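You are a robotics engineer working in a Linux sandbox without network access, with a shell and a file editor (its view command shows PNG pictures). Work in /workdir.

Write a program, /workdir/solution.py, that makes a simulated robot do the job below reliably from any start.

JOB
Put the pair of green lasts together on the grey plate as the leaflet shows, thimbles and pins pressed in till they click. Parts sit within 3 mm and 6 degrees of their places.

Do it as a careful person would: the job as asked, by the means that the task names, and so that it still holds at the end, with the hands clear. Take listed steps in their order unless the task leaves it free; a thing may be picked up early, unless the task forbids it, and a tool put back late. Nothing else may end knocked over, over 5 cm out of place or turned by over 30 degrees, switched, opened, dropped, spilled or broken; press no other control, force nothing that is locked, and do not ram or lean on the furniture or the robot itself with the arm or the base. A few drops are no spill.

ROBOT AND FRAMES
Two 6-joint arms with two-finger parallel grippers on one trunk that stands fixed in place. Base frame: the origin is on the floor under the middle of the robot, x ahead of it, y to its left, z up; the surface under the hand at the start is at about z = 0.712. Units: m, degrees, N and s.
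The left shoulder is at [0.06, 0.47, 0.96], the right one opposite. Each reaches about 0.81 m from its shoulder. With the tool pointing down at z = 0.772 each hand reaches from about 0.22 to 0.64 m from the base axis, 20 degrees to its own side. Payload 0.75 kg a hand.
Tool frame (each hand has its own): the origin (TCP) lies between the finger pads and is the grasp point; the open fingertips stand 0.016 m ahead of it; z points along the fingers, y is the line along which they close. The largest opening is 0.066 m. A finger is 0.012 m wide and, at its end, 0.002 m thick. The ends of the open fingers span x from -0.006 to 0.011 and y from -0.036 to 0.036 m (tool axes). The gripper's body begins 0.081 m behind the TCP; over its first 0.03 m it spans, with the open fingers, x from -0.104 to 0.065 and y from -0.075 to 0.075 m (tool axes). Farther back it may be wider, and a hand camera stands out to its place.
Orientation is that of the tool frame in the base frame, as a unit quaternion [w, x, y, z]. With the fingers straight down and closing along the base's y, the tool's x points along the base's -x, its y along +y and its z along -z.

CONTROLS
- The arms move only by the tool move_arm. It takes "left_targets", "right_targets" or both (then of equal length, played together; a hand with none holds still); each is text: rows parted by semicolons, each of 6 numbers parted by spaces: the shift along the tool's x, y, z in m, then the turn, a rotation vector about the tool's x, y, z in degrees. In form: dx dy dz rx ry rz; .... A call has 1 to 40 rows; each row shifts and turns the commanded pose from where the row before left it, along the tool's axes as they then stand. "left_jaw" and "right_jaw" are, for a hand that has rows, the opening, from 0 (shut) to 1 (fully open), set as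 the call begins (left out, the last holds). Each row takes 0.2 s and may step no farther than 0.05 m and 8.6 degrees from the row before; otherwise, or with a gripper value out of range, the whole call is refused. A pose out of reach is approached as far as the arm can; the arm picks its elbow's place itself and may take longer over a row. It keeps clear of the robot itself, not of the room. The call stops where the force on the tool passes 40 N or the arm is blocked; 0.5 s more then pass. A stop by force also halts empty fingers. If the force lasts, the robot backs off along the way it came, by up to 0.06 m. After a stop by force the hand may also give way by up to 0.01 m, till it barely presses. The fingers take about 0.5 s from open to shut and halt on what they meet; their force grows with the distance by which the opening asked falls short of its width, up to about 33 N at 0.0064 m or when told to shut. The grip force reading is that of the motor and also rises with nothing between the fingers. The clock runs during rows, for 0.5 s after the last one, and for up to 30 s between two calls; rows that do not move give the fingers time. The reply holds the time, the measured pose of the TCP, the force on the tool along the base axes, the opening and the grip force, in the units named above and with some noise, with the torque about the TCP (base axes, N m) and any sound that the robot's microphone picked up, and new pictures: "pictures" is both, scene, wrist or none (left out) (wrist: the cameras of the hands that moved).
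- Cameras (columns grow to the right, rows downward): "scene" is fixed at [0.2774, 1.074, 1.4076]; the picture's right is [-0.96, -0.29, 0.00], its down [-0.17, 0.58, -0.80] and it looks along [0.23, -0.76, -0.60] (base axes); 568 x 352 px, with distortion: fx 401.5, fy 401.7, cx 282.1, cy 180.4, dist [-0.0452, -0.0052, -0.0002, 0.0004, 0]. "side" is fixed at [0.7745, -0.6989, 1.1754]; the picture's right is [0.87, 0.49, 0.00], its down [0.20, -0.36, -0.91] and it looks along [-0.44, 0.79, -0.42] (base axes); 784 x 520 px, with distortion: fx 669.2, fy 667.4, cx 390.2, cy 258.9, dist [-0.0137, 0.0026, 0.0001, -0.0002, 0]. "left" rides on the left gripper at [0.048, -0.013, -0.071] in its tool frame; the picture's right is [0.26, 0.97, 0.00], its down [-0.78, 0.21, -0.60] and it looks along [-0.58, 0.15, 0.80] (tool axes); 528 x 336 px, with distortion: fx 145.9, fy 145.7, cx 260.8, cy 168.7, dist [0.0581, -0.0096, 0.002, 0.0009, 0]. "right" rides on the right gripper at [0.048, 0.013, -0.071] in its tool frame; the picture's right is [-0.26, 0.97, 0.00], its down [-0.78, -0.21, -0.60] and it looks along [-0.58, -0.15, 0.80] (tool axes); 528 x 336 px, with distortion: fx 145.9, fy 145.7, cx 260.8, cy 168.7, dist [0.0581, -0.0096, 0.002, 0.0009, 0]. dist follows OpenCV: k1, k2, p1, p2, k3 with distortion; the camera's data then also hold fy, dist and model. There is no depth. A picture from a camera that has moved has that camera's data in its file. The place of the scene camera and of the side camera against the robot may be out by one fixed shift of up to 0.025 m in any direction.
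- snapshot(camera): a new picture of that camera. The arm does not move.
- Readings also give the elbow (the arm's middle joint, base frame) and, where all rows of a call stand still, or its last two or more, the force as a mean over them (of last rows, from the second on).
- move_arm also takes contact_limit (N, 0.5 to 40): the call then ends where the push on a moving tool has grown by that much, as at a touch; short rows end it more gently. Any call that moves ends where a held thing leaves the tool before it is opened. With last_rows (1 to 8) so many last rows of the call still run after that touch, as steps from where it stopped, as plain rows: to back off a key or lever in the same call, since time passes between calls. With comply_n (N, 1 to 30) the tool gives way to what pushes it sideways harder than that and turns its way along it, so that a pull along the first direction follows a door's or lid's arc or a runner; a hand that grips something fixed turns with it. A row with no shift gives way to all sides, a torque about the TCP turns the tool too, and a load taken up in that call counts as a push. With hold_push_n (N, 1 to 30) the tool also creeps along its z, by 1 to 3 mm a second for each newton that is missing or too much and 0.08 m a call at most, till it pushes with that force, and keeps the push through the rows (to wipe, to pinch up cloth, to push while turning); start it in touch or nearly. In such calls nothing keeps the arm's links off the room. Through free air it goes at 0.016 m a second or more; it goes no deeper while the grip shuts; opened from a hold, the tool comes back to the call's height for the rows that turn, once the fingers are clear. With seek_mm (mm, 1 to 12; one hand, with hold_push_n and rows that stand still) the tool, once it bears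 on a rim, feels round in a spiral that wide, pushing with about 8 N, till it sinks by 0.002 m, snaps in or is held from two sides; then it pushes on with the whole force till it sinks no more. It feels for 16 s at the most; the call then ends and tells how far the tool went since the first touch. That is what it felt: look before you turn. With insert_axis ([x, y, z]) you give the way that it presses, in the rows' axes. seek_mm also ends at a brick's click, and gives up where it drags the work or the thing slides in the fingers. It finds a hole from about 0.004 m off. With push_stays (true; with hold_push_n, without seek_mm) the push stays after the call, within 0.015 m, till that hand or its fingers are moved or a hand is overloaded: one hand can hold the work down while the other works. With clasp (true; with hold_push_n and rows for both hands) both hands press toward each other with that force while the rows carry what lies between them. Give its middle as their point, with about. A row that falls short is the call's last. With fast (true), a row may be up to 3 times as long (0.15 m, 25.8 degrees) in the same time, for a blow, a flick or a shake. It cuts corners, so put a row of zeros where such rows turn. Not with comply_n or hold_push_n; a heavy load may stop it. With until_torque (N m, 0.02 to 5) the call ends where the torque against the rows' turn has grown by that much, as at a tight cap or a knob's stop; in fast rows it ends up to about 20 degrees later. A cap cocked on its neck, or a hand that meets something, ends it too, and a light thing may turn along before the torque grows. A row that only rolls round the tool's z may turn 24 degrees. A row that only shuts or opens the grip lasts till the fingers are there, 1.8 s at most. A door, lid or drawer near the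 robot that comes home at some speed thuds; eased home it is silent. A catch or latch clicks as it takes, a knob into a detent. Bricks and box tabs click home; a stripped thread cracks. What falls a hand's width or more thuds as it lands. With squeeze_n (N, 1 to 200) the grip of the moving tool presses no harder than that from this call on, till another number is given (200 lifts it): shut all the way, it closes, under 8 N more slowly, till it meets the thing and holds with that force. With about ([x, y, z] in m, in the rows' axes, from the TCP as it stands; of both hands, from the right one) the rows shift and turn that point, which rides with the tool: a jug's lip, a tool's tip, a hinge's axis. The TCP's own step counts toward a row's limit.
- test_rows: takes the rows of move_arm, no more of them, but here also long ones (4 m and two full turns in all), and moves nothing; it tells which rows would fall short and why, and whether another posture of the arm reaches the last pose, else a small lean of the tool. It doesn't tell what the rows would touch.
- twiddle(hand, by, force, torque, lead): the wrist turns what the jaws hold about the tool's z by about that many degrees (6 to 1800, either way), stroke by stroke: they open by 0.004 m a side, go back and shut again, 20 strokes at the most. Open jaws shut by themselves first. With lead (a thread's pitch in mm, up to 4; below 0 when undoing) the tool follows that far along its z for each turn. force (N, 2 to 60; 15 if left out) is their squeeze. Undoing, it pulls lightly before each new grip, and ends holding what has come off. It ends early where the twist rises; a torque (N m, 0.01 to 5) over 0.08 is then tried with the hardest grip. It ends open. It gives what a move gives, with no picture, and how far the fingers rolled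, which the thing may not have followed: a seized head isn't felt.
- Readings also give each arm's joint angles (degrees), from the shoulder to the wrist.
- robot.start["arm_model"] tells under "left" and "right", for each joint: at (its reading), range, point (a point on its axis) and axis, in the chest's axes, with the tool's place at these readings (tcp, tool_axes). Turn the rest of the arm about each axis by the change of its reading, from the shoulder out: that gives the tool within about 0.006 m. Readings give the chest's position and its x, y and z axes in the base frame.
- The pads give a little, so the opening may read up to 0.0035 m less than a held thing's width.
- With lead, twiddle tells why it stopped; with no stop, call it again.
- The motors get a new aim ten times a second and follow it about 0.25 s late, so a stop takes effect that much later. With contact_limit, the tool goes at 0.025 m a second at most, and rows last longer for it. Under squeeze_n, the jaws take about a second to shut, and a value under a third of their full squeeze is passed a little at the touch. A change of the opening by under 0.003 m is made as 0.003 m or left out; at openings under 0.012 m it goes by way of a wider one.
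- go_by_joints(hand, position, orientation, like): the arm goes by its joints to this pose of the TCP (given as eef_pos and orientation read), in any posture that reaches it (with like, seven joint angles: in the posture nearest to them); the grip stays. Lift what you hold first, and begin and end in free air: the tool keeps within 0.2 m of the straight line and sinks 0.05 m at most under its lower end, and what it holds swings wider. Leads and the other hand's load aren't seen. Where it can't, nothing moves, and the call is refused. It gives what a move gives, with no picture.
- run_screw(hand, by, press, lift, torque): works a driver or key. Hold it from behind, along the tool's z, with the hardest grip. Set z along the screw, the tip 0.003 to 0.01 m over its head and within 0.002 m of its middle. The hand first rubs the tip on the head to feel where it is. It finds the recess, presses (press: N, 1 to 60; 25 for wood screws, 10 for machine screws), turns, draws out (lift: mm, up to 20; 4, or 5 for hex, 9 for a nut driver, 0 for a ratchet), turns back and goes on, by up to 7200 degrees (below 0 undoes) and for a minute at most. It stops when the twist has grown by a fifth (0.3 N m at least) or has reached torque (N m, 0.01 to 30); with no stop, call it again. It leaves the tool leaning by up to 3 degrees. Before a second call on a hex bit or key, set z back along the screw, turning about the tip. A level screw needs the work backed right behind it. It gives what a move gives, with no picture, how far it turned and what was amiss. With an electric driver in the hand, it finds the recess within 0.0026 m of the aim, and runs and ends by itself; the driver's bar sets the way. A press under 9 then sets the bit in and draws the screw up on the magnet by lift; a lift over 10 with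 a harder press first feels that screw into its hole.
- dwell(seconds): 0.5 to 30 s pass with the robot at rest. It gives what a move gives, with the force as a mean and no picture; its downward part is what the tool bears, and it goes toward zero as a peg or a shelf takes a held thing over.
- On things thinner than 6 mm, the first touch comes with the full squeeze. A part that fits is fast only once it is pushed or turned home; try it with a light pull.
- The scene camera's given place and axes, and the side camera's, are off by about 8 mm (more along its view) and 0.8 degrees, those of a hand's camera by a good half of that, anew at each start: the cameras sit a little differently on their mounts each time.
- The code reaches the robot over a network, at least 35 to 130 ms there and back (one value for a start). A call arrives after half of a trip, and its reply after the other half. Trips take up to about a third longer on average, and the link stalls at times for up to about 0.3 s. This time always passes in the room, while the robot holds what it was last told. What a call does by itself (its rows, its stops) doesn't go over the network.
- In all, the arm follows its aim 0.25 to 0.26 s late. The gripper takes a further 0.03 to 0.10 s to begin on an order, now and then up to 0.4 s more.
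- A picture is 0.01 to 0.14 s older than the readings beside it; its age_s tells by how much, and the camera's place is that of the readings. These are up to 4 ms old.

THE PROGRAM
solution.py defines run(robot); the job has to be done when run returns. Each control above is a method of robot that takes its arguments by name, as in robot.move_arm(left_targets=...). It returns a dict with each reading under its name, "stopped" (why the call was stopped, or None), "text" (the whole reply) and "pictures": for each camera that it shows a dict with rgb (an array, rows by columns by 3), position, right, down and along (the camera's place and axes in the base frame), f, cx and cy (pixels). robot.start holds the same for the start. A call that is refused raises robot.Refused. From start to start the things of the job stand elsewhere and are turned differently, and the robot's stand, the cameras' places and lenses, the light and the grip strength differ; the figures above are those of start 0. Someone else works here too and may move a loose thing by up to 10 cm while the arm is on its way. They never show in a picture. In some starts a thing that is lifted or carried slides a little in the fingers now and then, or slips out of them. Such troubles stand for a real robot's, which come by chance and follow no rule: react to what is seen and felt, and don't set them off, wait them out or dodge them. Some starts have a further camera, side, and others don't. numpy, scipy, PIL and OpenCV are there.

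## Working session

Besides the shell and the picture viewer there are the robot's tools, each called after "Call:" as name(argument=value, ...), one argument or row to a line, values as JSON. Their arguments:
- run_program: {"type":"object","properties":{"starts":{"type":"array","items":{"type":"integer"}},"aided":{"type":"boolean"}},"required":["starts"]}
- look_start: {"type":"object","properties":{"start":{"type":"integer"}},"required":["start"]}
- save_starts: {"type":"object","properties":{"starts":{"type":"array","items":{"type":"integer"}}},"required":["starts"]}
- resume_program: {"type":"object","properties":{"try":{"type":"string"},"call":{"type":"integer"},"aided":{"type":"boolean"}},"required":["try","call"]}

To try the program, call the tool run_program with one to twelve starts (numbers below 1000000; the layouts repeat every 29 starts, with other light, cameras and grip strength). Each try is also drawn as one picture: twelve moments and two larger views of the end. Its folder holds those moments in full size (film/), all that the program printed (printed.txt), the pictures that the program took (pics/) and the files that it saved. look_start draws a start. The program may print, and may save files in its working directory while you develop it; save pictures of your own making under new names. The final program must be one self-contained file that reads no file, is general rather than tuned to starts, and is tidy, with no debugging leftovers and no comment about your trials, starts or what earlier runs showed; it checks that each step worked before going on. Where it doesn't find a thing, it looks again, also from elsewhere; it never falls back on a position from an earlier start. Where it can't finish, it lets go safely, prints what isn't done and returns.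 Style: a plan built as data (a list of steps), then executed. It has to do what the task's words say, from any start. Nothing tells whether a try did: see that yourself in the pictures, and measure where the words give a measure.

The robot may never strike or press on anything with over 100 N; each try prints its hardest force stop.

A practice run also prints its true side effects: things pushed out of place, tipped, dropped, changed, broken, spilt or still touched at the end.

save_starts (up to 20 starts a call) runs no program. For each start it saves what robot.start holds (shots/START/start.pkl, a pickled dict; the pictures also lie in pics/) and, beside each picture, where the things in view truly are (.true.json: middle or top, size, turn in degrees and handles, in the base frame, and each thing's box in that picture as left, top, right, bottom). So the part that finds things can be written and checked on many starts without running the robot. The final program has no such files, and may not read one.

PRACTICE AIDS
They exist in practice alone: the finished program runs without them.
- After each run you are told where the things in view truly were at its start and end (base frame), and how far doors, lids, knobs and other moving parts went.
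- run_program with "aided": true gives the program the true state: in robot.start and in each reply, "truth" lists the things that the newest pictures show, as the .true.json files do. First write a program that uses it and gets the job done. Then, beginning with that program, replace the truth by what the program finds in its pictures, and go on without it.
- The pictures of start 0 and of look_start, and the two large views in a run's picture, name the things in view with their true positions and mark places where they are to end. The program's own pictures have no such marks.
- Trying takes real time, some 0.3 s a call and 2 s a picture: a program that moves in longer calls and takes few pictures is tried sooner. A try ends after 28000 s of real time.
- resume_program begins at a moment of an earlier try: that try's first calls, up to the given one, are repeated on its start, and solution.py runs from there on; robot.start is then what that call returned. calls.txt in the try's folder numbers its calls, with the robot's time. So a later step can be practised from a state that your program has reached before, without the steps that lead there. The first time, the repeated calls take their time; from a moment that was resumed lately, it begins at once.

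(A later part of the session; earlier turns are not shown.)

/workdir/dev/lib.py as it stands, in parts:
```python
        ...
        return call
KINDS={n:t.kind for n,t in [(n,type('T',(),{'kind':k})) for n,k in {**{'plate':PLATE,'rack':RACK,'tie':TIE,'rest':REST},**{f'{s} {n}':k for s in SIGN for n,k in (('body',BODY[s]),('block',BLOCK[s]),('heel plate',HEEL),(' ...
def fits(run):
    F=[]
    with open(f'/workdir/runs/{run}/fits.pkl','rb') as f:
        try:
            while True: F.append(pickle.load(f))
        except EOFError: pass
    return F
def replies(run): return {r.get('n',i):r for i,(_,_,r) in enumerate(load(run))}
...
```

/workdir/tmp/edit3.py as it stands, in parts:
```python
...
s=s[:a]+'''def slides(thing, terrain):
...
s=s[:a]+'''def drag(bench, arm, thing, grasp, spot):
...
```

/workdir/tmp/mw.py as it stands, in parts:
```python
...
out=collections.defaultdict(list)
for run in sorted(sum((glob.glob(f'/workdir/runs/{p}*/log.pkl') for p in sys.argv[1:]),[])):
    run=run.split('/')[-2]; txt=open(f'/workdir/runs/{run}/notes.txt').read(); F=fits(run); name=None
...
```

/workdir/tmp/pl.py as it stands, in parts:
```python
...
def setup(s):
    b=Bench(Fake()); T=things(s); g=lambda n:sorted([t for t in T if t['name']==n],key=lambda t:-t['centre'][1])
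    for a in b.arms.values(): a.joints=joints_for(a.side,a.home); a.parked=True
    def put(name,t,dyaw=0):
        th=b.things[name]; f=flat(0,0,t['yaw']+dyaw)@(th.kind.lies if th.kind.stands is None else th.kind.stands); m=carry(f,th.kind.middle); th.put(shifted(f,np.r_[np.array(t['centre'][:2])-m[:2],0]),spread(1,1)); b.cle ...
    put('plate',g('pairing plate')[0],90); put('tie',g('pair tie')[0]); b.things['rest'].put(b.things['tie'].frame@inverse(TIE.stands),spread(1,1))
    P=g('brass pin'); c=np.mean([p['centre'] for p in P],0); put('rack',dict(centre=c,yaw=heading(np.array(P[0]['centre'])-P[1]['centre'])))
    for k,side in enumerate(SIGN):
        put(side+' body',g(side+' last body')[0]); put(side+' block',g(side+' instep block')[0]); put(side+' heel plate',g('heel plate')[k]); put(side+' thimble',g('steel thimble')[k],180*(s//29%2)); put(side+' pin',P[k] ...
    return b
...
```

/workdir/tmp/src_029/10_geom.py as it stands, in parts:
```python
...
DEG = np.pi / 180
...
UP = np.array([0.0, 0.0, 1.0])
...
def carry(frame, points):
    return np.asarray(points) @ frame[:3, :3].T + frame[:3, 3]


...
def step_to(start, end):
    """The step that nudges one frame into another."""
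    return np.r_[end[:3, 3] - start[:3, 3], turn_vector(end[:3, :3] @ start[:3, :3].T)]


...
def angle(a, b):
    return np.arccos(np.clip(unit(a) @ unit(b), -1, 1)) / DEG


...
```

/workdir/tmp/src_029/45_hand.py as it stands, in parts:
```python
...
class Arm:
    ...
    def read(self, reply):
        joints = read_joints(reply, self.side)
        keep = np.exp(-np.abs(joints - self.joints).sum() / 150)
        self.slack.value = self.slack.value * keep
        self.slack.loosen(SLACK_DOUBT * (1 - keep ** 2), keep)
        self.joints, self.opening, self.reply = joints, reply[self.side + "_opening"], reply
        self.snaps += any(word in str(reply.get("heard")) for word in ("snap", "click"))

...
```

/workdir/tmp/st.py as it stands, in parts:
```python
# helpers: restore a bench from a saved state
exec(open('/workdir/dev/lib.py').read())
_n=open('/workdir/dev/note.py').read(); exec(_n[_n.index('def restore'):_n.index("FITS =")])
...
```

View /workdir/tmp/g.png

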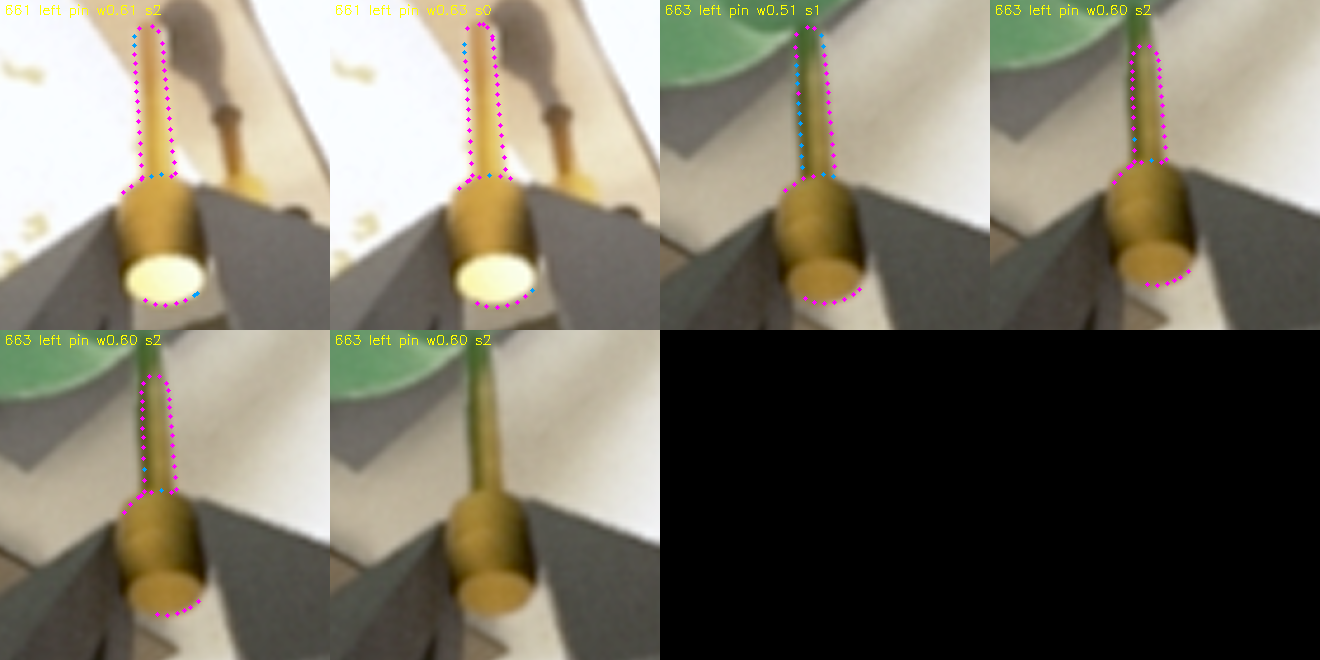

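```bash
cd /workdir && cat > tmp/slides.py <<'E'
exec(open('/workdir/dev/lib.py').read())
TRUE = {'heel plate': 'heel plate', 'body': 'last body', 'thimble': 'steel thimble', 'block': 'instep block', 'pin': 'brass pin', 'tie': 'pair tie'}
for d in sorted(sum((glob.glob(f'/workdir/runs/{p}*') for p in sys.argv[1:]),[])):
    run=d.split('/')[-1]
    try: F=fits(run); R=replies(run)
    except Exception: continue
    G={}
    for f in F:
        if f['held']: G.setdefault((f['n'],f['name']),[]).append(f)
    for (n,name),g in G.items():
        for i in range(len(g)-2):
            a,m,c=g[i:i+3]
            if np.allclose(m['doubt'],c['doubt'],rtol=0.05,atol=1e-9) and not np.allclose(a['doubt'],m['doubt'],rtol=0.05,atol=1e-9):
                key=next(v for k,v in TRUE.items() if name.endswith(k)); mid=lambda T:carry(T,KINDS[name].middle)
                T=[t for t in R[n].get('truth') or [] if t['name'].endswith(key) and 'centre' in t]
                if not T: continue
                t=min(T,key=lambda t:np.linalg.norm(t['centre']-mid(a['guess']))); s=step_to(a['guess'],m['frame'])
                own=np.linalg.norm(mid(a['guess'])-a['tool'][:3,3])<0.05
                print(run,n,name,'own' if own else 'HELPER',f"w {a['worth']:.2f}>{m['worth']:.2f} d {np.linalg.norm(mid(m['frame'])-mid(a['guess']))*1e3:.1f}mm {np.linalg.norm(s[3:])/DEG:.1f}deg tilt {angle(a['guess'][:3,2],UP):.0f}>{angle(m['frame'][:3,2],UP):.0f} true {t['tilt']}  z {mid(a['guess'])[2]*1e3:.0f}>{mid(m['frame'])[2]*1e3:.0f} true {t['centre'][2]*1e3:.0f}")
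E
python3 tmp/slides.py 020 029 | sort -k4,4 -s | cut -c1-170
```

```text
020_start86 525 right block own w 0.61>0.79 d 1.5mm 3.5deg tilt 0>3 true 4  z 747>746 true 745
020_start86 540 right block own w 0.21>0.61 d 4.7mm 15.8deg tilt 1>17 true 21  z 791>787 true 782
029_start104 657 left block own w 0.55>0.65 d 2.1mm 5.5deg tilt 0>2 true 2  z 792>791 true 790
029_start105 464 left block own w 0.54>0.61 d 2.7mm 4.6deg tilt 1>0 true 1  z 786>785 true 785
029_start105 531 left block own w 0.55>0.69 d 4.0mm 4.4deg tilt 1>3 true 5  z 782>779 true 778
029_start105 537 left block own w 0.41>0.67 d 4.4mm 6.5deg tilt 0>6 true 7  z 783>779 true 778
029_start105 550 left block own w 0.24>0.67 d 3.3mm 4.0deg tilt 1>3 true 4  z 792>790 true 789
029_start105 562 left block own w 0.41>0.69 d 2.2mm 8.1deg tilt 0>8 true 8  z 787>789 true 789
029_start105 597 left block own w 0.53>0.70 d 4.8mm 4.1deg tilt 1>4 true 5  z 786>790 true 788
029_start105 624 left block own w 0.37>0.66 d 1.7mm 5.4deg tilt 0>5 true 5  z 835>834 true 835
029_start105 627 left block own w 0.41>0.68 d 0.8mm 3.9deg tilt 1>3 true 4  z 785>785 true 783
029_start105 683 left block own w 0.55>0.64 d 3.3mm 6.6deg tilt 3>1 true 0  z 782>781 true 780
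029_start106 718 left block own w 0.21>0.65 d 9.1mm 13.1deg tilt 11>2 true 3  z 802>795 true 794
020_start75 337 left body own w 0.36>0.69 d 1.5mm 5.0deg tilt 1>5 true 6  z 768>767 true 767
020_start81 251 left body own w 0.24>0.61 d 1.5mm 2.2deg tilt 1>2 true 2  z 827>826 true 826
020_start82 323 right body own w 0.33>0.67 d 1.5mm 5.2deg tilt 0>5 true 6  z 765>765 true 763
020_start82 333 right body own w 0.37>0.65 d 1.5mm 4.8deg tilt 1>5 true 6  z 766>765 true 763
020_start82 351 right body own w 0.31>0.67 d 1.5mm 5.8deg tilt 0>5 true 5  z 769>769 true 768
029_start89 292 right body own w 0.30>0.55 d 1.7mm 2.7deg tilt 1>3 true 2  z 825>823 true 822
020_start76 78 left heel plate own w 0.54>0.65 d 0.9mm 9.4deg tilt 1>9 true 0  z 737>737 true 737
020_start76 82 left heel plate own w 0.56>0.65 d 1.6mm 6.6deg tilt 0>6 true 9  z 744>744 true 743
020_start78 251 right heel plate own w 0.62>0.71 d 0.7mm 5.2deg tilt 0>1 true 1  z 804>803 true 805
020_start81 85 left heel plate own w 0.52>0.69 d 1.4mm 6.9deg tilt 0>2 true 0  z 802>801 true 802
020_start83 73 left heel plate own w 0.63>0.70 d 4.4mm 2.5deg tilt 1>2 true 0  z 739>735 true 739
020_start86 159 right heel plate own w 0.54>0.63 d 1.4mm 5.9deg tilt 1>6 true 0  z 737>738 true 737
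020_start86 164 right heel plate own w 0.64>0.72 d 3.0mm 5.9deg tilt 0>6 true 6  z 743>740 true 742
029_start102 159 right heel plate own w 0.59>0.66 d 1.3mm 4.9deg tilt 0>5 true 1  z 805>804 true 805
029_start113 85 left heel plate own w 0.56>0.63 d 0.8mm 4.1deg tilt 0>4 true 0  z 802>801 true 803
020_start74 678 right pin HELPER w 0.38>0.46 d 2.2mm 1.6deg tilt 1>1 true 1  z 800>798 true 799
020_start79 779 right pin HELPER w 0.38>0.48 d 4.0mm 2.5deg tilt 1>4 true 2  z 822>818 true 821
020_start81 648 left pin own w 0.55>0.62 d 3.1mm 8.2deg tilt 0>8 true 1  z 841>841 true 840
020_start81 659 left pin HELPER w 0.31>0.54 d 4.1mm 9.1deg tilt 1>8 true 7  z 824>824 true 824
020_start81 664 left pin own w 0.56>0.65 d 4.5mm 10.9deg tilt 1>12 true 3  z 843>843 true 843
020_start81 675 left pin HELPER w 0.10>0.55 d 4.9mm 10.2deg tilt 1>9 true 8  z 823>824 true 824
029_start105 796 left pin HELPER w 0.07>0.60 d 4.8mm 10.0deg tilt 1>10 true 10  z 815>816 true 814
029_start105 802 left pin own w 0.61>0.69 d 5.9mm 3.1deg tilt 2>4 true 2  z 844>841 true 843
029_start105 813 left pin own w 0.56>0.70 d 5.6mm 2.3deg tilt 1>3 true 0  z 820>816 true 818
029_start105 822 left pin own w 0.55>0.64 d 5.3mm 4.2deg tilt 1>5 true 1  z 800>797 true 798
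029_start106 1304 right pin own w 0.59>0.68 d 3.2mm 8.9deg tilt 1>8 true 8  z 816>817 true 816
029_start109 906 right pin own w 0.55>0.67 d 2.4mm 4.0deg tilt 1>5 true 4  z 816>817 true 816
029_start109 907 right pin HELPER w 0.35>0.52 d 3.0mm 5.9deg tilt 5>5 true 4  z 817>817 true 816
029_start88 663 left pin own w 0.51>0.60 d 4.1mm 8.0deg tilt 1>7 true 1  z 840>840 true 839
029_start88 674 left pin HELPER w 0.31>0.55 d 4.5mm 10.1deg tilt 1>11 true 8  z 823>825 true 824
029_start88 678 left pin own w 0.54>0.62 d 4.3mm 15.4deg tilt 0>15 true 3  z 843>843 true 842
029_start88 690 left pin HELPER w 0.16>0.66 d 5.0mm 14.9deg tilt 0>15 true 13  z 821>821 true 820
029_start88 698 left pin own w 0.48>0.58 d 5.8mm 15.2deg tilt 0>15 true 2  z 827>828 true 827
029_start88 707 left pin HELPER w 0.20>0.66 d 7.9mm 14.7deg tilt 0>15 true 14  z 822>822 true 823
029_start88 712 left pin own w 0.53>0.61 d 6.3mm 12.6deg tilt 0>13 true 1  z 843>845 true 844
020_start76 386 left thimble own w 0.41>0.57 d 3.6mm 1.0deg tilt 1>1 true 170  z 824>820 true 820
020_start76 447 left thimble HELPER w 0.41>0.56 d 3.4mm 0.3deg tilt 1>1 true 171  z 808>805 true 808
020_start76 457 left thimble own w 0.50>0.58 d 2.4mm 4.2deg tilt 0>4 true 170  z 801>804 true 804
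020_start76 461 left thimble HELPER w 0.45>0.55 d 1.9mm 2.7deg tilt 6>3 true 169  z 807>805 true 808
020_start76 502 left thimble HELPER w 0.43>0.53 d 3.7mm 2.9deg tilt 0>3 true 170  z 801>804 true 803
020_start76 508 left thimble own w 0.49>0.57 d 4.1mm 6.0deg tilt 86>80 true 88  z 803>799 true 802
020_start81 425 left thimble own w 0.55>0.66 d 1.8mm 0.4deg tilt 0>1 true 0  z 814>815 true 813
029_start88 478 right thimble own w 0.46>0.55 d 1.8mm 5.9deg tilt 86>91 true 86  z 731>729 true 730
029_start89 460 right thimble own w 0.56>0.71 d 2.4mm 1.1deg tilt 0>1 true 1  z 848>848 true 845
029_start91 336 left thimble own w 0.38>0.53 d 10.5mm 1.7deg tilt 85>84 true 86  z 738>733 true 738
029_start91 338 left thimble own w 0.27>0.62 d 8.5mm 4.6deg tilt 85>82 true 87  z 802>806 true 808
029_start91 341 left thimble own w 0.49>0.58 d 4.7mm 8.4deg tilt 85>80 true 90  z 730>726 true 732
029_start91 343 left thimble own w 0.52>0.61 d 1.6mm 5.1deg tilt 85>84 true 96  z 803>804 true 807
```

```bash
cd /workdir && echo '### 105'; sed -n '/saved 11/,/saved 12/p' runs/029_start105/notes.txt | cut -c1-175; echo '### 113'; sed -n '/saved 6 /,/saved 7 /p' runs/029_start113/notes.txt | cut -c1-175; echo '### 89'; sed -n '/saved 6 /,/saved 7 /p' runs/029_start89/notes.txt | cut -c1-175
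```

```text
### 105
saved 11 427
     inspect left block mark 0.74 at [409. 156. 712.]
 433 == left block cost 3.4 seat l op 66.1 F [0 0 3]  T [423 161 727] y5 t0 est [416.5 158.5 727.2] y5 t1
 446 at grasp       l op 57.4 F [-5  1 12] d -0.0 0.4 0.6 | -0.3 0.1 0.2  T [423 161 727] y5 t0 est [416.8 158.7 727.2] y4 t1
 451 lifted         l op 43.4 F [ 2 -4 -6] d -0.6 1.7 -0.4 | -2.0 -0.2 -2.4  T [423 162 747] y5 t0 est [416.8 162.4 747.2] y7 t1
 457 hover [1]      l op 43.4 F [ 0 -1  2] d -2.8 -0.1 -1.4 | -0.3 -0.6 0.4  T [463 -39 786] y-3 t1 est [456.6 -39.4 786. ] y-1 t1
 464 hover [1]      l op 43.4 F [-2  8  1] d 1.2 -1.1 -0.6 | 0.2 -0.6 -4.8  T [461 -40 785] y-2 t1 est [451.8 -38.7 785.2] y5 t1
 482 down           l op 43.2 F [-6 10  6] d -1.0 0.5 -0.1 | -0.8 -0.1 -1.7  T [463 -42 772] y-5 t0 est [454.1 -40.6 772.3] y1 t1
 490 measured [1 1 1] l op 66.1 F [ 4 -7 -3] d -2.0 2.2 0.2 | -0.8 -0.2 4.5  T [463 -41 771] y-5 t0 est [455.3 -42.9 771.9] y-5 t0
 490 == left block cost 0.8 seat r op 7.4 F [3 1 1]  T [463 -41 771] y-5 t0 est [455.3 -42.9 771.9] y-5 t0
 506 at grasp       r op 56.9 F [-8 -7  2] d 0.7 0.8 6.3 | 0.4 -0.1 -0.2  T [463 -41 771] y-5 t0 est [455.1 -42.9 772.2] y-5 t0
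 512 lifted         r op 47.3 F [ 8 10 -6] d -0.2 0.4 -6.6 | -0.3 -0.1 -0.4  T [462 -39 791] y-5 t3 est [455.5 -40.9 791.6] y-4 t1
 521 hover [1]      r op 47.2 F [-2 -1 -1] d -2.8 0.6 -0.1 | 0.1 -0.2 -0.1  T [465 -41 783] y-5 t1 est [457.5 -43.5 784.3] y-3 t0
 523 hover [1]      r op 47.2 F [6 5 1] d -0.0 0.1 1.3 | 0.2 -0.6 0.0  T [463 -41 780] y-5 t1 est [454.9 -43.  782.8] y-3 t1
 528 down           r op 47.0 F [-1 -2 12] d -2.1 0.0 -8.4 | -0.0 0.3 0.5  T [466 -41 776] y-5 t4 est [456.8 -42.9 780.1] y-4 t1
 533 hover [1 0]    r op 47.0 F [ 0  0 -5] d -2.6 -2.8 5.3 | -0.9 -3.1 -3.0  T [465 -40 778] y-5 t5 est [457.8 -40.4 779. ] y-0 t3
 539 hover [1 0]    r op 46.4 F [ 9  9 -6] d 0.2 1.2 5.4 | -0.3 -6.5 1.7  T [463 -43 778] y-8 t7 est [456.4 -44.2 778.8] y-5 t6
 548 down           r op 43.7 F [-2 -3  5] d -0.6 -0.9 -14.7 | -0.2 0.2 -0.1  T [462 -39 784] y-4 t4 est [455.3 -42.  786.3] y-3 t1
 552 hover [1 0]    r op 43.7 F [ 0 -1 -4] d 0.9 -2.3 -5.6 | 3.5 -1.0 -0.4  T [462 -38 789] y-4 t4 est [454.  -39.7 789.3] y-3 t3
 556 hover [1 0]    r op 43.7 F [ 5  5 -3] d -0.2 0.1 -1.2 | 0.9 -0.7 0.5  T [463 -41 785] y-5 t2 est [455.1 -42.7 785.2] y-4 t1
 560 down           r op 43.7 F [ 0  0 12] d -2.2 -0.4 -10.9 | 0.4 -0.2 0.4  T [463 -40 785] y-5 t8 est [457.  -42.3 782.5] y-4 t0
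 564 hover [1 0]    r op 43.7 F [ 0  1 -4] d -2.1 -0.5 -5.5 | 2.6 7.6 0.0  T [463 -40 789] y-5 t8 est [456.  -41.8 789.1] y-3 t8
 576 hover [1 0]    r op 43.7 F [-4 -4  1] d -5.3 -0.3 -0.5 | -0.1 0.1 -0.1  T [466 -40 784] y-5 t1 est [458.8 -42.5 784.7] y-3 t1
 581 hover [1 0]    r op 43.7 F [-7 -8  1] d 0.3 0.1 0.2 | 1.0 -0.7 -0.1  T [461 -41 784] y-5 t1 est [453.4 -42.7 783.9] y-3 t1
 585 down           r op 43.6 F [ 3  3 13] d -0.3 -1.6 -10.8 | 0.3 -0.1 -0.1  T [461 -39 783] y-5 t3 est [453.9 -41.1 782.4] y-3 t0
 589 hover [1 0]    r op 43.6 F [-1  0 -4] d 1.0 -1.3 -3.3 | 0.2 -0.3 0.0  T [462 -38 788] y-5 t3 est [453.9 -40.3 787.5] y-3 t0
 595 down           r op 43.6 F [-4 -6  4] d -1.2 -0.8 -10.0 | -0.3 0.4 -0.2  T [462 -38 784] y-5 t4 est [456.  -40.9 781.8] y-3 t1
 599 hover [1 0]    r op 43.6 F [ 1  0 -4] d 1.6 -2.3 -5.7 | 3.6 2.0 0.5  T [462 -39 788] y-5 t5 est [452.6 -40.8 789.5] y-4 t4
 608 hover [1 0]    r op 43.6 F [6 4 5] d -1.1 1.1 -1.8 | -1.1 1.4 0.2  T [465 -43 785] y-5 t4 est [455.5 -45.5 786.2] y-4 t2
 618 down           r op 43.6 F [ 4  3 14] d -1.5 -1.1 -13.2 | -0.3 0.3 0.2  T [464 -41 785] y-6 t6 est [456.1 -43.  785. ] y-4 t1
!!!! the left block does not go in
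 632 hover [1]      r op 43.0 F [7 7 0] d -2.3 -1.6 -9.3 | -0.5 0.4 0.1  T [465 -39 784] y-4 t1 est [457.3 -41.4 785.6] y-5 t1
 639 hover [1]      r op 43.0 F [ 2 -3 34] d -3.6 -2.4 -10.6 | -3.9 4.0 0.6  T [465 -39 787] y-5 t6 est [457.6 -41.5 787.1] y-5 t6
 640 ** heard None stopped stopped in row 1 (right hand): the force on the tool passed its limit at 44 N (the readings are from after the stop); the commanded pose is now the 
!!!! recovering: the right arm was stopped: stopped in row 1 (right hand): the force on the tool passed its limit at 44 N (the readings are from after the stop); the commanded
     inspect left block mark 0.75 at [463. -25. 761.]
 647 == left block cost 3.0 seat r op 66.1 F [ -8 -10  -1]  T [478 -23 775] y-8 t5 est [471.4 -24.5 775.8] y-9 t5
 664 at grasp       r op 57.4 F [-6 -8 11] d 0.7 -0.6 0.8 | 0.6 -0.5 -0.2  T [479 -22 775] y-8 t5 est [471.2 -25.  774.5] y-6 t6
 669 lifted         r op 41.4 F [ 1  1 -3] d 1.5 0.3 -1.3 | 1.1 -3.1 4.1  T [480 -18 794] y-5 t0 est [468.6 -19.7 796.6] y-10 t3
 676 hover [1]      r op 41.4 F [-6 -7  1] d -2.6 1.6 2.3 | 0.6 -0.5 -0.2  T [470 -42 779] y2 t0 est [458.4 -45.3 780.4] y-4 t2
 683 hover [1]      r op 41.2 F [-3 -3  0] d -2.6 -1.8 1.6 | 1.5 0.7 -6.0  T [466 -40 780] y1 t0 est [457.3 -41.6 780.9] y2 t1
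 689 hover [1]      r op 41.2 F [-5 -4  1] d -0.6 0.2 -1.0 | -0.2 -1.1 0.2  T [465 -42 783] y-5 t2 est [456.3 -43.6 783.8] y-4 t3
 696 down           r op 41.0 F [-4  0 16] d 1.2 -2.0 -2.0 | -0.2 0.1 -0.1  T [463 -40 771] y-5 t0 est [454.1 -41.4 772.3] y-4 t2
 704 measured [1 1 1] r op 66.1 F [-4 -3  0] d 0.9 -0.9 -0.8 | 0.4 -0.3 -2.4  T [463 -41 771] y-5 t0 est [454.7 -41.9 771.9] y-1 t2
saved 12 704
### 113
saved 6 390
     inspect right body mark 0.69 at [ 486. -261.  712.]
 394 == right body cost 0.4 seat r op 66.0 F [-7 -3  0]  T [ 480 -267  744] y-14 t0 est [ 486.1 -262.8  743.8] y-14 t3
!!!! the right body does not lie as it seemed to
     inspect right body mark 0.72 at [ 486. -261.  712.]
 407 == right body cost 0.4 seat r op 66.0 F [-9 -4 -1]  T [ 480 -267  744] y-14 t0 est [ 485.6 -262.3  743.9] y-14 t2
!!!! the right body does not lie as it seemed to
     inspect right body mark 0.73 at [ 486. -261.  712.]
 420 == right body cost 0.4 seat r op 66.0 F [-8 -4  0]  T [ 480 -267  744] y-14 t0 est [ 485.4 -261.9  743.9] y-14 t1
 429 at grasp       r op 66.0 F [-4 -1  2] d -0.8 -0.4 -0.2 | 0.1 0.4 -0.0  T [ 480 -267  744] y-14 t0 est [ 485.  -261.9  744. ] y-14 t0
 434 lifted         r op 51.5 F [ 8  4 -7] d -2.1 -0.9 -2.1 | 0.7 -0.5 -0.8  T [ 480 -268  761] y-14 t0 est [ 484.4 -263.4  761.6] y-13 t1
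 444 hover [1]      r op 51.5 F [ 6  5 -5] d 0.0 0.5 -1.9 | 0.3 -0.1 0.1  T [ 504 -124  772] y0 t1 est [ 507.4 -118.   772.7] y1 t0
 457 down           r op 51.5 F [-4 -3 16] d -0.5 0.6 -1.1 | 0.1 0.0 0.2  T [ 504 -124  756] y-1 t1 est [ 507.9 -118.2  756.9] y1 t0
 465 measured [1 1 1] r op 66.0 F [-11  -8  -2] d -0.6 0.6 -0.3 | 0.3 -0.3 0.2  T [ 504 -124  756] y0 t0 est [ 508.2 -118.1  756.1] y1 t0
saved 7 465
### 89
saved 6 264
     inspect right body mark 0.66 at [481. -70. 712.]
 270 == right body cost 4.1 seat r op 66.0 F [-11 -10  -1]  T [486 -62 743] y95 t0 est [482.1 -69.9 743.2] y94 t1
 284 at grasp       r op 66.0 F [-1  0  1] d 0.3 -0.2 0.1 | -1.3 -0.3 -0.1  T [486 -62 743] y95 t0 est [482.  -69.2 743.1] y94 t1
 289 lifted         r op 52.7 F [ 7  4 -6] d -0.1 -0.6 0.6 | 0.4 0.2 1.6  T [484 -63 759] y97 t1 est [479.3 -70.6 759. ] y94 t2
 299 hover [1]      r op 52.2 F [ -7 -13   0] d -0.7 1.9 2.0 | 0.5 -0.2 -0.1  T [453  75 770] y3 t3 est [452.   67.7 768.8] y-1 t0
 301 hover [1]      r op 52.2 F [ -6 -12   0] d -0.1 0.5 0.9 | 0.5 -0.1 -0.1  T [453  76 771] y3 t3 est [451.3  69.1 769.9] y-1 t0
 312 down           r op 52.2 F [-2 -5  9] d -1.6 -1.4 -5.4 | -0.5 0.6 0.2  T [455  77 762] y4 t6 est [452.4  70.4 761.4] y-1 t1
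 321 measured [0 0 0] r op 66.0 F [-10 -12  -1] d -1.3 -1.2 -1.8 | -0.4 0.6 0.1  T [455  77 762] y3 t5 est [452.1  70.3 757.6] y-1 t1
!!!! the right body is not seen in its place
     inspect right body mark 0.73 at [449.  71. 731.]
 329 == right body cost 0.8 seat l op 66.0 F [-6  5  0]  T [455  77 762] y3 t5 est [452.3  69.7 762.9] y2 t6
 340 at grasp       l op 66.0 F [-8  7  1] d -0.3 -0.1 0.4 | -0.3 -0.3 0.1  T [455  77 762] y3 t5 est [452.4  69.3 762.8] y3 t5
 345 lifted         l op 52.0 F [ 2 -3 -6] d 0.4 -0.3 -0.4 | 0.1 -0.1 0.1  T [454  76 780] y3 t6 est [451.5  69.3 780.2] y2 t6
 352 hover [1]      l op 52.0 F [0 0 0] d 0.5 -0.8 -0.8 | -0.1 -0.1 -0.1  T [454  77 771] y0 t0 est [450.6  70.  771.6] y-1 t0
 357 down           l op 52.0 F [2 0 9] d -0.7 -0.8 -0.1 | -0.2 0.0 0.1  T [455  77 756] y0 t0 est [451.8  70.  755.9] y-1 t0
 365 measured [1 1 1] l op 66.0 F [-10   9  -2] d -0.7 -0.3 -0.4 | 0.4 -0.2 0.4  T [455  77 756] y0 t0 est [451.9  69.8 756.2] y-1 t0
saved 7 365
```

```bash
cd /workdir && cut -c1-165 runs/029_start106/notes.txt | grep -v "at grasp\|lifted\|tucked" | sed -n '1,200p' | awk 'NR>12' | head -150
```

```text
 158 hover [1]      l op 23.4 F [-3  3  2] d -1.3 1.9 -2.4 | 0.2 0.3 0.2  T [254 110 739] y0 t1 est [255.2 108.3 737.2] y-1 t0
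 161 hover [1]      l op 23.4 F [-3  4  2] d -0.3 -0.4 0.7 | -0.2 -0.4 -0.3  T [253 113 735] y0 t0 est [254.3 110.5 734.1] y-0 t0
 166 down           l op 23.4 F [0 3 9] d -0.5 -0.4 0.2 | -0.0 -0.0 0.2  T [253 113 729] y0 t4 est [254.4 110.5 727.9] y-1 t0
 169 measured [1]   l op 33.3 F [ 3 -4 -3] d -0.4 -0.2 0.9 | 0.0 -1.8 -0.1  T [253 112 729] y0 t4 est [254.5 110.4 727.2] y-1 t2
 179 tuck           l op 52.8 F [-2  0 17] d 0.2 1.8 0.3 | 0.4 0.0 -0.0  T [253 112 729] y0 t4 est [254.4 110.3 727.3] y-1 t3
 189 measured [1 1 1] l op 66.0 F [ 1 -1  2] d 0.6 0.3 -0.1 | -0.2 -3.9 -0.2  T [253 112 729] y0 t4 est [253.7 109.8 728.2] y-0 t4
saved 3 189
     inspect right heel plate mark 0.65 at [ 209. -298.  712.]
     inspect right heel plate mark 0.59 at [ 209. -298.  712.]
     inspect right heel plate mark 0.62 at [ 210. -298.  712.]
     inspect right heel plate mark 0.60 at [ 210. -298.  712.]
     inspect right heel plate mark 0.55 at [ 194. -210.  712.]
     inspect right heel plate mark 0.56 at [ 193. -210.  712.]
     inspect right heel plate mark 0.45 at [340. 219. 712.]
     inspect right heel plate mark 0.54 at [ 194. -214.  712.]
     inspect right heel plate mark 0.53 at [ 194. -214.  712.]
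     inspect right heel plate mark 0.47 at [244. 255. 712.]
     inspect right heel plate mark 0.43 at [205. 122. 712.]
     inspect right heel plate mark 0.59 at [ 210. -298.  712.]
     inspect right heel plate mark 0.58 at [ 210. -299.  712.]
 297 == right heel plate cost 6.7 relay r op 66.0 F [ 4  4 -3]  T [ 213 -294  718] y-66 t0 est [ 210.2 -297.7  718.6] y-65 t0
 319 hover [1]      r op 3.6 F [-3 -4  2] d 0.3 -1.3 -2.3 | -0.4 -0.0 -0.0  T [ 359 -157  725] y60 t0 est [ 358.7 -162.6  724.9] y60 t0
 325 down           r op 3.6 F [-4 -5  3] d 0.1 -0.3 0.3 | -0.1 -0.1 -0.1  T [ 359 -158  719] y60 t0 est [ 358.9 -163.5  718.3] y60 t0
     inspect right heel plate mark 0.70 at [ 357. -162.  712.]
 334 == right heel plate cost 0.8 seat r op 66.0 F [2 1 3]  T [ 359 -159  718] y60 t0 est [ 357.4 -162.2  718.2] y60 t0
 363 hover [1]      r op 23.4 F [1 3 2] d -0.3 0.1 -0.5 | -0.0 0.1 0.2  T [253  26 736] y0 t0 est [253.3  23.5 735.3] y-1 t0
 366 down           r op 23.4 F [-1 -3  3] d -0.1 -0.2 0.7 | 0.0 -0.1 -0.0  T [253  27 728] y0 t0 est [253.1  23.8 727.4] y-1 t0
 369 measured [1]   r op 33.3 F [ 4  8 -4] d 0.2 -0.9 0.9 | -0.6 -0.9 0.2  T [253  27 728] y0 t0 est [252.9  24.4 727.2] y-1 t1
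saved 4 369
 381 tuck           l op 51.9 F [-3  5 10] d 0.0 0.7 0.4 | 0.1 0.1 -0.0  T [253  27 728] y0 t0 est [253.5  24.1 727.1] y-0 t0
 390 measured [1 1 1] l op 65.7 F [ 1 -1  2] d 0.2 -0.5 0.8 | 0.0 -0.8 0.0  T [253  27 728] y0 t0 est [252.9  24.  727.3] y-1 t1
saved 5 390
     inspect left body mark 0.74 at [259. 211. 712.]
 395 == left body cost 1.1 seat l op 65.7 F [-4  4  0]  T [259 213 743] y180 t0 est [259.2 210.7 743.5] y179 t1
 418 hover [1]      l op 51.9 F [-4  5  0] d -0.3 0.3 -0.1 | -0.2 -0.2 -0.2  T [303 111 771] y0 t0 est [304.4 108.8 770.8] y-0 t0
 436 down           l op 51.9 F [-5  7  8] d -0.9 0.3 -0.5 | 0.1 0.1 -0.3  T [303 112 756] y0 t1 est [304.8 109.  756.4] y-0 t0
 445 measured [1 1 1] l op 66.0 F [-5  5 -1] d 0.1 -0.5 -0.6 | 0.0 -0.8 -0.3  T [303 112 756] y0 t1 est [304.4 109.6 756.4] y-0 t1
saved 6 445
     inspect right body mark 0.74 at [323. -79. 712.]
 451 == right body cost 0.4 seat r op 66.0 F [-4 -6  0]  T [323 -75 744] y-2 t0 est [322.3 -80.  743.3] y-2 t0
 476 hover [1]      r op 51.9 F [-3 -5 -1] d -1.6 -0.0 -2.3 | -0.1 0.2 0.1  T [305  27 773] y-1 t1 est [304.6  23.4 773.3] y-1 t0
 486 down           r op 51.9 F [ 3  5 12] d -0.3 1.5 0.1 | 0.4 -0.2 0.1  T [304  26 756] y-1 t0 est [303.5  22.2 755.7] y-1 t0
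 494 measured [1 1 1] r op 66.0 F [ -5 -10  -1] d -0.2 1.1 -0.1 | 0.3 -0.2 0.4  T [304  26 756] y-1 t0 est [303.4  22.5 755.9] y-1 t0
saved 7 494
     inspect left thimble mark 0.71 at [ 378. -273.  719.]
 499 == left thimble cost 3.4 seat r op 66.0 F [2 1 2]  T [ 378 -270  719] y-158 t86 est [ 378.3 -273.1  718.7] y-58 t85
 522 hover [1]      r op 9.6 F [ 1 -1  2] d 0.8 1.0 0.4 | 0.5 -0.9 -0.0  T [262 111 807] y-57 t2 est [263.3 109.2 808.1] y100 t2
 535 down           r op 9.6 F [-3 -5  4] d 0.2 -0.5 0.2 | 0.1 -0.1 -0.1  T [263 113 795] y-57 t1 est [263.8 110.7 795.8] y100 t1
 538 measured [1]   r op 19.8 F [ 4  6 -5] d -0.3 0.1 -2.6 | -0.6 -0.5 0.0  T [263 113 777] y-57 t1 est [263.7 110.8 778.2] y100 t1
saved 8 538
 549 press          l op 7.8 F [-3  4  1] d -0.1 -0.5 -3.9 | -0.3 -0.1 0.0  T [263 113 777] y-57 t1 est [263.7 110.8 777.3] y100 t1
 552 ** heard snap stopped None
 553 pressed 1      l op 7.8 F [-1  2 15] d -0.2 0.4 -0.5 | 0.3 0.2 -0.0  T [263 112 775] y-57 t1 est [263.7 110.8 777.3] y100 t1
saved 9 554
     inspect right thimble mark 0.76 at [ 347. -327.  719.]
 561 == right thimble cost 4.0 relay r op 66.0 F [0 0 3]  T [ 349 -323  719] y113 t86 est [ 347.1 -327.1  718.7] y-148 t85
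 584 hover [1]      r op 31.5 F [1 1 2] d 0.2 0.1 -0.1 | -0.0 0.0 0.3  T [261 -86 723] y86 t86 est [258.8 -88.8 722.8] y-112 t85
 590 down           r op 31.5 F [-1  3 15] d -0.2 -1.1 -0.1 | -0.2 0.2 0.0  T [261 -85 719] y88 t86 est [259.2 -87.6 718.8] y-112 t85
     inspect right thimble mark 0.69 at [261. -87. 719.]
 598 == right thimble cost 0.5 seat r op 66.0 F [1 1 2]  T [262 -83 719] y68 t86 est [260.9 -87.2 718.9] y-113 t85
 626 hover [1]      r op 9.6 F [-4 -4  2] d 0.6 0.9 1.4 | 0.2 -0.3 -0.1  T [263  24 806] y-73 t1 est [262.4  22.1 806.6] y99 t0
 633 down           r op 9.6 F [1 1 2] d 1.2 0.5 0.3 | 0.2 -0.3 0.0  T [263  25 795] y-73 t1 est [261.7  22.6 795.2] y99 t0
 636 measured [1]   r op 19.8 F [ 6  5 -4] d 0.7 -0.1 -0.5 | 1.5 -1.0 0.0  T [263  25 775] y-73 t0 est [262.   23.2 775.7] y99 t2
saved 10 636
 643 press          l op 7.8 F [0 1 1] d 0.2 -0.3 -4.1 | 0.1 0.1 0.0  T [263  25 775] y-73 t0 est [262.1  23.  776.3] y99 t2
 647 ** heard snap stopped None
 648 pressed 1      l op 7.8 F [ 1 -4 13] d -1.0 1.7 0.7 | 0.4 0.2 0.1  T [263  25 774] y-74 t0 est [262.1  23.  776.3] y99 t2
saved 11 649
     inspect left block mark 0.67 at [259. 290. 711.]
 653 == left block cost 2.9 seat l op 65.7 F [ 1 -1  3]  T [266 294 727] y4 t0 est [266.3 292.4 726.6] y5 t1
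 678 hover [1]      l op 43.5 F [ 1 -1  2] d -3.4 0.0 -1.9 | -0.4 -0.2 0.1  T [316 113 788] y2 t2 est [315.  110.6 787.4] y0 t1
 682 hover [1]      l op 43.5 F [0 0 2] d -0.3 1.1 1.1 | -0.2 -0.6 0.6  T [312 113 785] y2 t3 est [311.4 110.6 784.4] y1 t2
 695 down           l op 43.5 F [ 4  1 10] d -2.9 1.1 -3.4 | 0.3 0.4 0.1  T [312 113 779] y3 t6 est [313.8 110.7 776.3] y1 t2
 703 measured [1 1 1] l op 66.0 F [-5  5  0] d -2.4 2.3 -9.4 | 6.3 6.7 -1.0  T [312 115 779] y3 t11 est [311.3 113.1 782.7] y4 t9
 703 == left block cost 0.5 seat l op 66.0 F [-5  5  0]  T [312 115 779] y3 t11 est [311.3 113.1 782.7] y4 t9
 725 hover [1]      l op 43.2 F [-3  4  1] d -4.7 0.2 -2.0 | 0.2 0.1 -0.2  T [319 112 787] y-1 t1 est [317.  109.9 788. ] y0 t1
 727 hover [1]      l op 43.2 F [-2  4  1] d 0.3 -0.4 0.5 | -0.4 -0.5 0.1  T [314 112 784] y-1 t2 est [312.3 110.2 785.7] y-0 t2
 735 down           l op 42.9 F [-3  0 14] d -0.2 2.1 -4.4 | 0.5 0.3 -0.1  T [314 110 778] y0 t3 est [312.5 107.9 778. ] y-0 t1
 739 hover [1 1]    l op 42.9 F [ 0 -1 -4] d -2.6 0.8 -3.4 | 0.7 1.6 -0.2  T [316 111 789] y0 t2 est [314.9 108.7 789.2] y0 t1
 747 hover [1 1]    l op 42.9 F [ 2 -3 -3] d -0.5 0.4 -0.6 | 2.0 1.3 -0.0  T [314 111 786] y-1 t1 est [312.7 109.4 786.2] y-0 t1
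 764 down           l op 42.9 F [-6  8  8] d 0.2 0.7 -1.5 | 0.3 0.0 0.0  T [314 111 774] y-1 t2 est [312.4 108.6 774.9] y-0 t1
 775 measured [1 1 1 1] l op 66.0 F [-4  6  0] d 0.1 -0.2 -0.2 | 0.4 -0.5 -1.2  T [314 112 772] y1 t1 est [312.5 109.  773.5] y-0 t2
saved 12 775
     inspect right block mark 0.75 at [ 202. -167.  713.]
 782 == right block cost 5.4 relay r op 65.7 F [0 1 2]  T [ 212 -161  727] y17 t0 est [ 209.1 -166.5  728.4] y16 t0
 798 ** heard None stopped stopped in row 7 (right hand): the held thing left the tool; the commanded pose is now the measured one
     inspect right block mark 0.40 at [ 230. -156.  713.]
     inspect right block mark 0.75 at [ 206. -157.  712.]
 816 == right block cost 4.7 relay r op 66.0 F [0 0 4]  T [ 216 -152  727] y16 t0 est [ 213.1 -156.7  727.4] y16 t0
 842 ** heard None stopped stopped in row 5 (right hand): the held thing left the tool; the commanded pose is now the measured one
     inspect right block mark 0.40 at [ 234. -149.  712.]
     inspect right block mark 0.75 at [ 205. -151.  712.]
 860 == right block cost 4.3 relay r op 66.0 F [1 0 3]  T [ 216 -146  727] y17 t0 est [ 212.8 -150.1  727.4] y16 t0
 882 ** heard None stopped stopped in row 5 (right hand): the held thing left the tool; the commanded pose is now the measured one
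     inspect right block mark 0.40 at [ 234. -145.  712.]
     inspect right block mark 0.76 at [ 207. -148.  712.]
 900 == right block cost 3.8 relay r op 65.7 F [1 0 4]  T [ 218 -143  727] y16 t0 est [ 214.2 -147.6  727.4] y15 t0
 924 ** heard None stopped stopped in row 4 (right hand): the held thing left the tool; the commanded pose is now the measured one
     inspect right block mark 0.61 at [ 207. -145.  712.]
     inspect right block mark 0.76 at [ 207. -146.  712.]
 936 == right block cost 3.8 relay r op 66.0 F [0 1 2]  T [ 217 -142  727] y15 t0 est [ 214.4 -145.8  727.4] y14 t0
 961 ** heard None stopped stopped in row 5 (right hand): the held thing left the tool; the commanded pose is now the measured one
     inspect right block mark 0.68 at [ 210. -148.  712.]
 968 == right block cost 3.8 relay r op 66.0 F [1 2 3]  T [ 219 -143  727] y14 t0 est [ 216.9 -147.9  727.4] y13 t0
 991 ** heard None stopped stopped in row 4 (right hand): the held thing left the tool; the commanded pose is now the measured one
     inspect right block mark 0.40 at [ 247. -140.  712.]
     inspect right block mark 0.74 at [ 207. -143.  712.]
1009 == right block cost 3.9 relay r op 66.0 F [1 1 3]  T [ 218 -139  727] y14 t0 est [ 214.5 -142.9  727.4] y13 t0
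1032 ** heard None stopped stopped in row 5 (right hand): the held thing left the tool; the commanded pose is now the measured one
     inspect right block mark 0.72 at [ 212. -145.  712.]
1039 == right block cost 5.4 relay r op 66.0 F [0 1 2]  T [ 223 -142  727] y7 t0 est [ 219.7 -146.   727.4] y6 t0
1069 hover [1]      r op 43.5 F [-4 -4  3] d 0.4 -0.9 -4.1 | 0.1 0.2 -0.4  T [315 -89 735] y-29 t0 est [313.9 -92.7 735.5] y-30 t0
1082 down           r op 43.5 F [ 2  0 10] d -2.4 -1.4 -0.8 | -0.2 -0.2 0.8  T [317 -89 728] y-30 t0 est [316.7 -92.5 728.1] y-31 t0
     inspect right block mark 0.76 at [310. -87. 713.]
1089 == right block cost 0.5 seat r op 65.4 F [1 1 2]  T [317 -89 727] y-30 t0 est [315.5 -92.  728. ] y-31 t0
1121 hover [1]      r op 44.4 F [1 2 2] d -4.5 1.5 -2.2 | -0.3 0.1 0.2  T [317  24 787] y-1 t1 est [314.8  20.6 787.6] y-1 t1
1123 hover [1]      r op 44.4 F [2 2 1] d -0.3 -0.4 -0.6 | -0.3 0.2 0.2  T [312  25 786] y-1 t1 est [310.4  22.5 786. ] y-1 t1
1130 down           r op 44.4 F [-1 -3  1] d 0.1 0.9 0.7 | 0.2 0.1 -0.0  T [312  24 772] y-1 t1 est [310.1  21.3 772.2] y-1 t0
1137 measured [1 1 1] r op 66.0 F [-5 -9  0] d -0.6 0.5 -0.4 | 0.1 1.5 0.5  T [312  24 771] y-1 t0 est [310.5  21.4 773.4] y-2 t1
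saved 13 1137
     inspect left pin mark 0.62 at [ 280. -229.  761.]
     inspect left pin mark 0.59 at [ 280. -230.  761.]
     inspect left pin mark 0.62 at [ 280. -229.  760.]
     inspect left pin mark 0.62 at [ 280. -229.  760.]
1162 == left pin cost -1.2 seat r op 66.0 F [1 1 3]  T [ 282 -225  745] y-90 t0 est [ 280.4 -229.4  745. ] y2 t0
!!!! the left pin is not where it was
     inspect left pin mark 0.64 at [ 280. -228.  759.]
     inspect left pin mark 0.69 at [ 280. -228.  760.]
1176 == left pin cost -1.2 seat r op 66.0 F [0 1 3]  T [ 282 -225  745] y-90 t0 est [ 279.8 -228.3  745. ] y2 t0
1209 hover [1 1]    r op 11.4 F [ 5 12 -1] d 1.0 0.8 -2.7 | 0.1 -0.7 -0.1  T [294 110 825] y165 t2 est [295.2 107.7 825.1] y-104 t2
1219 down           r op 11.4 F [2 4 5] d 0.4 0.7 1.5 | 1.0 -0.8 -0.1  T [294 110 799] y165 t1 est [295.4 107.8 799.4] y-104 t2
1223 measured [1 1] r op 20.4 F [ 0 -1 -4] d -0.1 0.3 -25.5 | -0.3 -1.5 0.0  T [294 110 799] y165 t1 est [294.9 107.8 799.3] y-104 t2
saved 14 1223
1234 press          l op 0.0 F [1 1 1] d 0.0 0.7 -28.4 | 0.0 0.2 -0.0  T [294 110 799] y165 t1 est [294.8 107.5 799.4] y-104 t2
1253 ** heard snap stopped None
1254 pressed 1      l op 0.0 F [-7  8  7] d 0.2 -1.5 1.7 | -0.2 0.2 0.0  T [295 111 772] y165 t2 est [294.8 107.5 799.4] y-104 t2
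saved 15 1255
     inspect right pin mark 0.70 at [ 323. -229.  760.]
1261 == right pin cost -1.6 seat r op 66.0 F [-5 -3  1]  T [ 326 -226  745] y-89 t0 est [ 323.4 -228.7  745.2] y-11 t0
1292 hover [1 1]    r op 11.4 F [ 0  0 -4] d 4.5 4.8 -2.1 | 2.5 -2.4 0.2  T [289  21 823] y50 t6 est [289.7  19.3 823.6] y133 t3
1297 hover [1 1]    r op 11.4 F [ 5  7 -2] d 0.9 1.6 0.4 | 1.0 -0.9 -0.1  T [292  24 821] y50 t3 est [292.4  22.  821.2] y133 t1
1305 down           r op 11.4 F [ 3  5 14] d 2.8 3.5 -16.7 | 7.4 -4.6 0.4  T [292  26 816] y46 t8 est [292.4  23.4 816.9] y133 t9
1320 hover [1 1]    r op 11.4 F [ 5  6 -5] d 2.6 3.7 -0.4 | -0.0 -0.6 -0.1  T [291  22 820] y92 t1 est [290.6  19.2 821.7] y179 t0
1325 hover [1 1]    r op 11.4 F [ 4  5 -3] d 0.2 0.1 -0.1 | -0.2 0.7 0.5  T [293  25 820] y91 t2 est [292.4  22.7 821.4] y179 t1
1330 down           r op 11.4 F [3 4 5] d 0.6 0.7 4.4 | 0.7 -0.3 0.3  T [293  25 795] y91 t1 est [293.   21.7 796. ] y179 t0
1334 measured [1 1] r op 20.4 F [-1  0 -3] d 1.7 0.2 -22.5 | -0.0 1.1 0.0  T [293  25 795] y91 t2 est [292.3  21.8 795.9] y179 t1
saved 16 1334
1348 press          l op 0.0 F [-3  5  0] d 0.1 0.1 -25.6 | -0.1 -0.2 -0.1  T [293  25 795] y91 t2 est [292.3  21.5 796. ] y179 t1
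1364 ** heard snap stopped None
1365 pressed 1      l op 0.0 F [-3  8  6] d -0.2 -0.8 1.1 | -0.0 -0.1 -0.1  T [294  25 772] y91 t2 est [292.3  21.5 796. ] y179 t1
```

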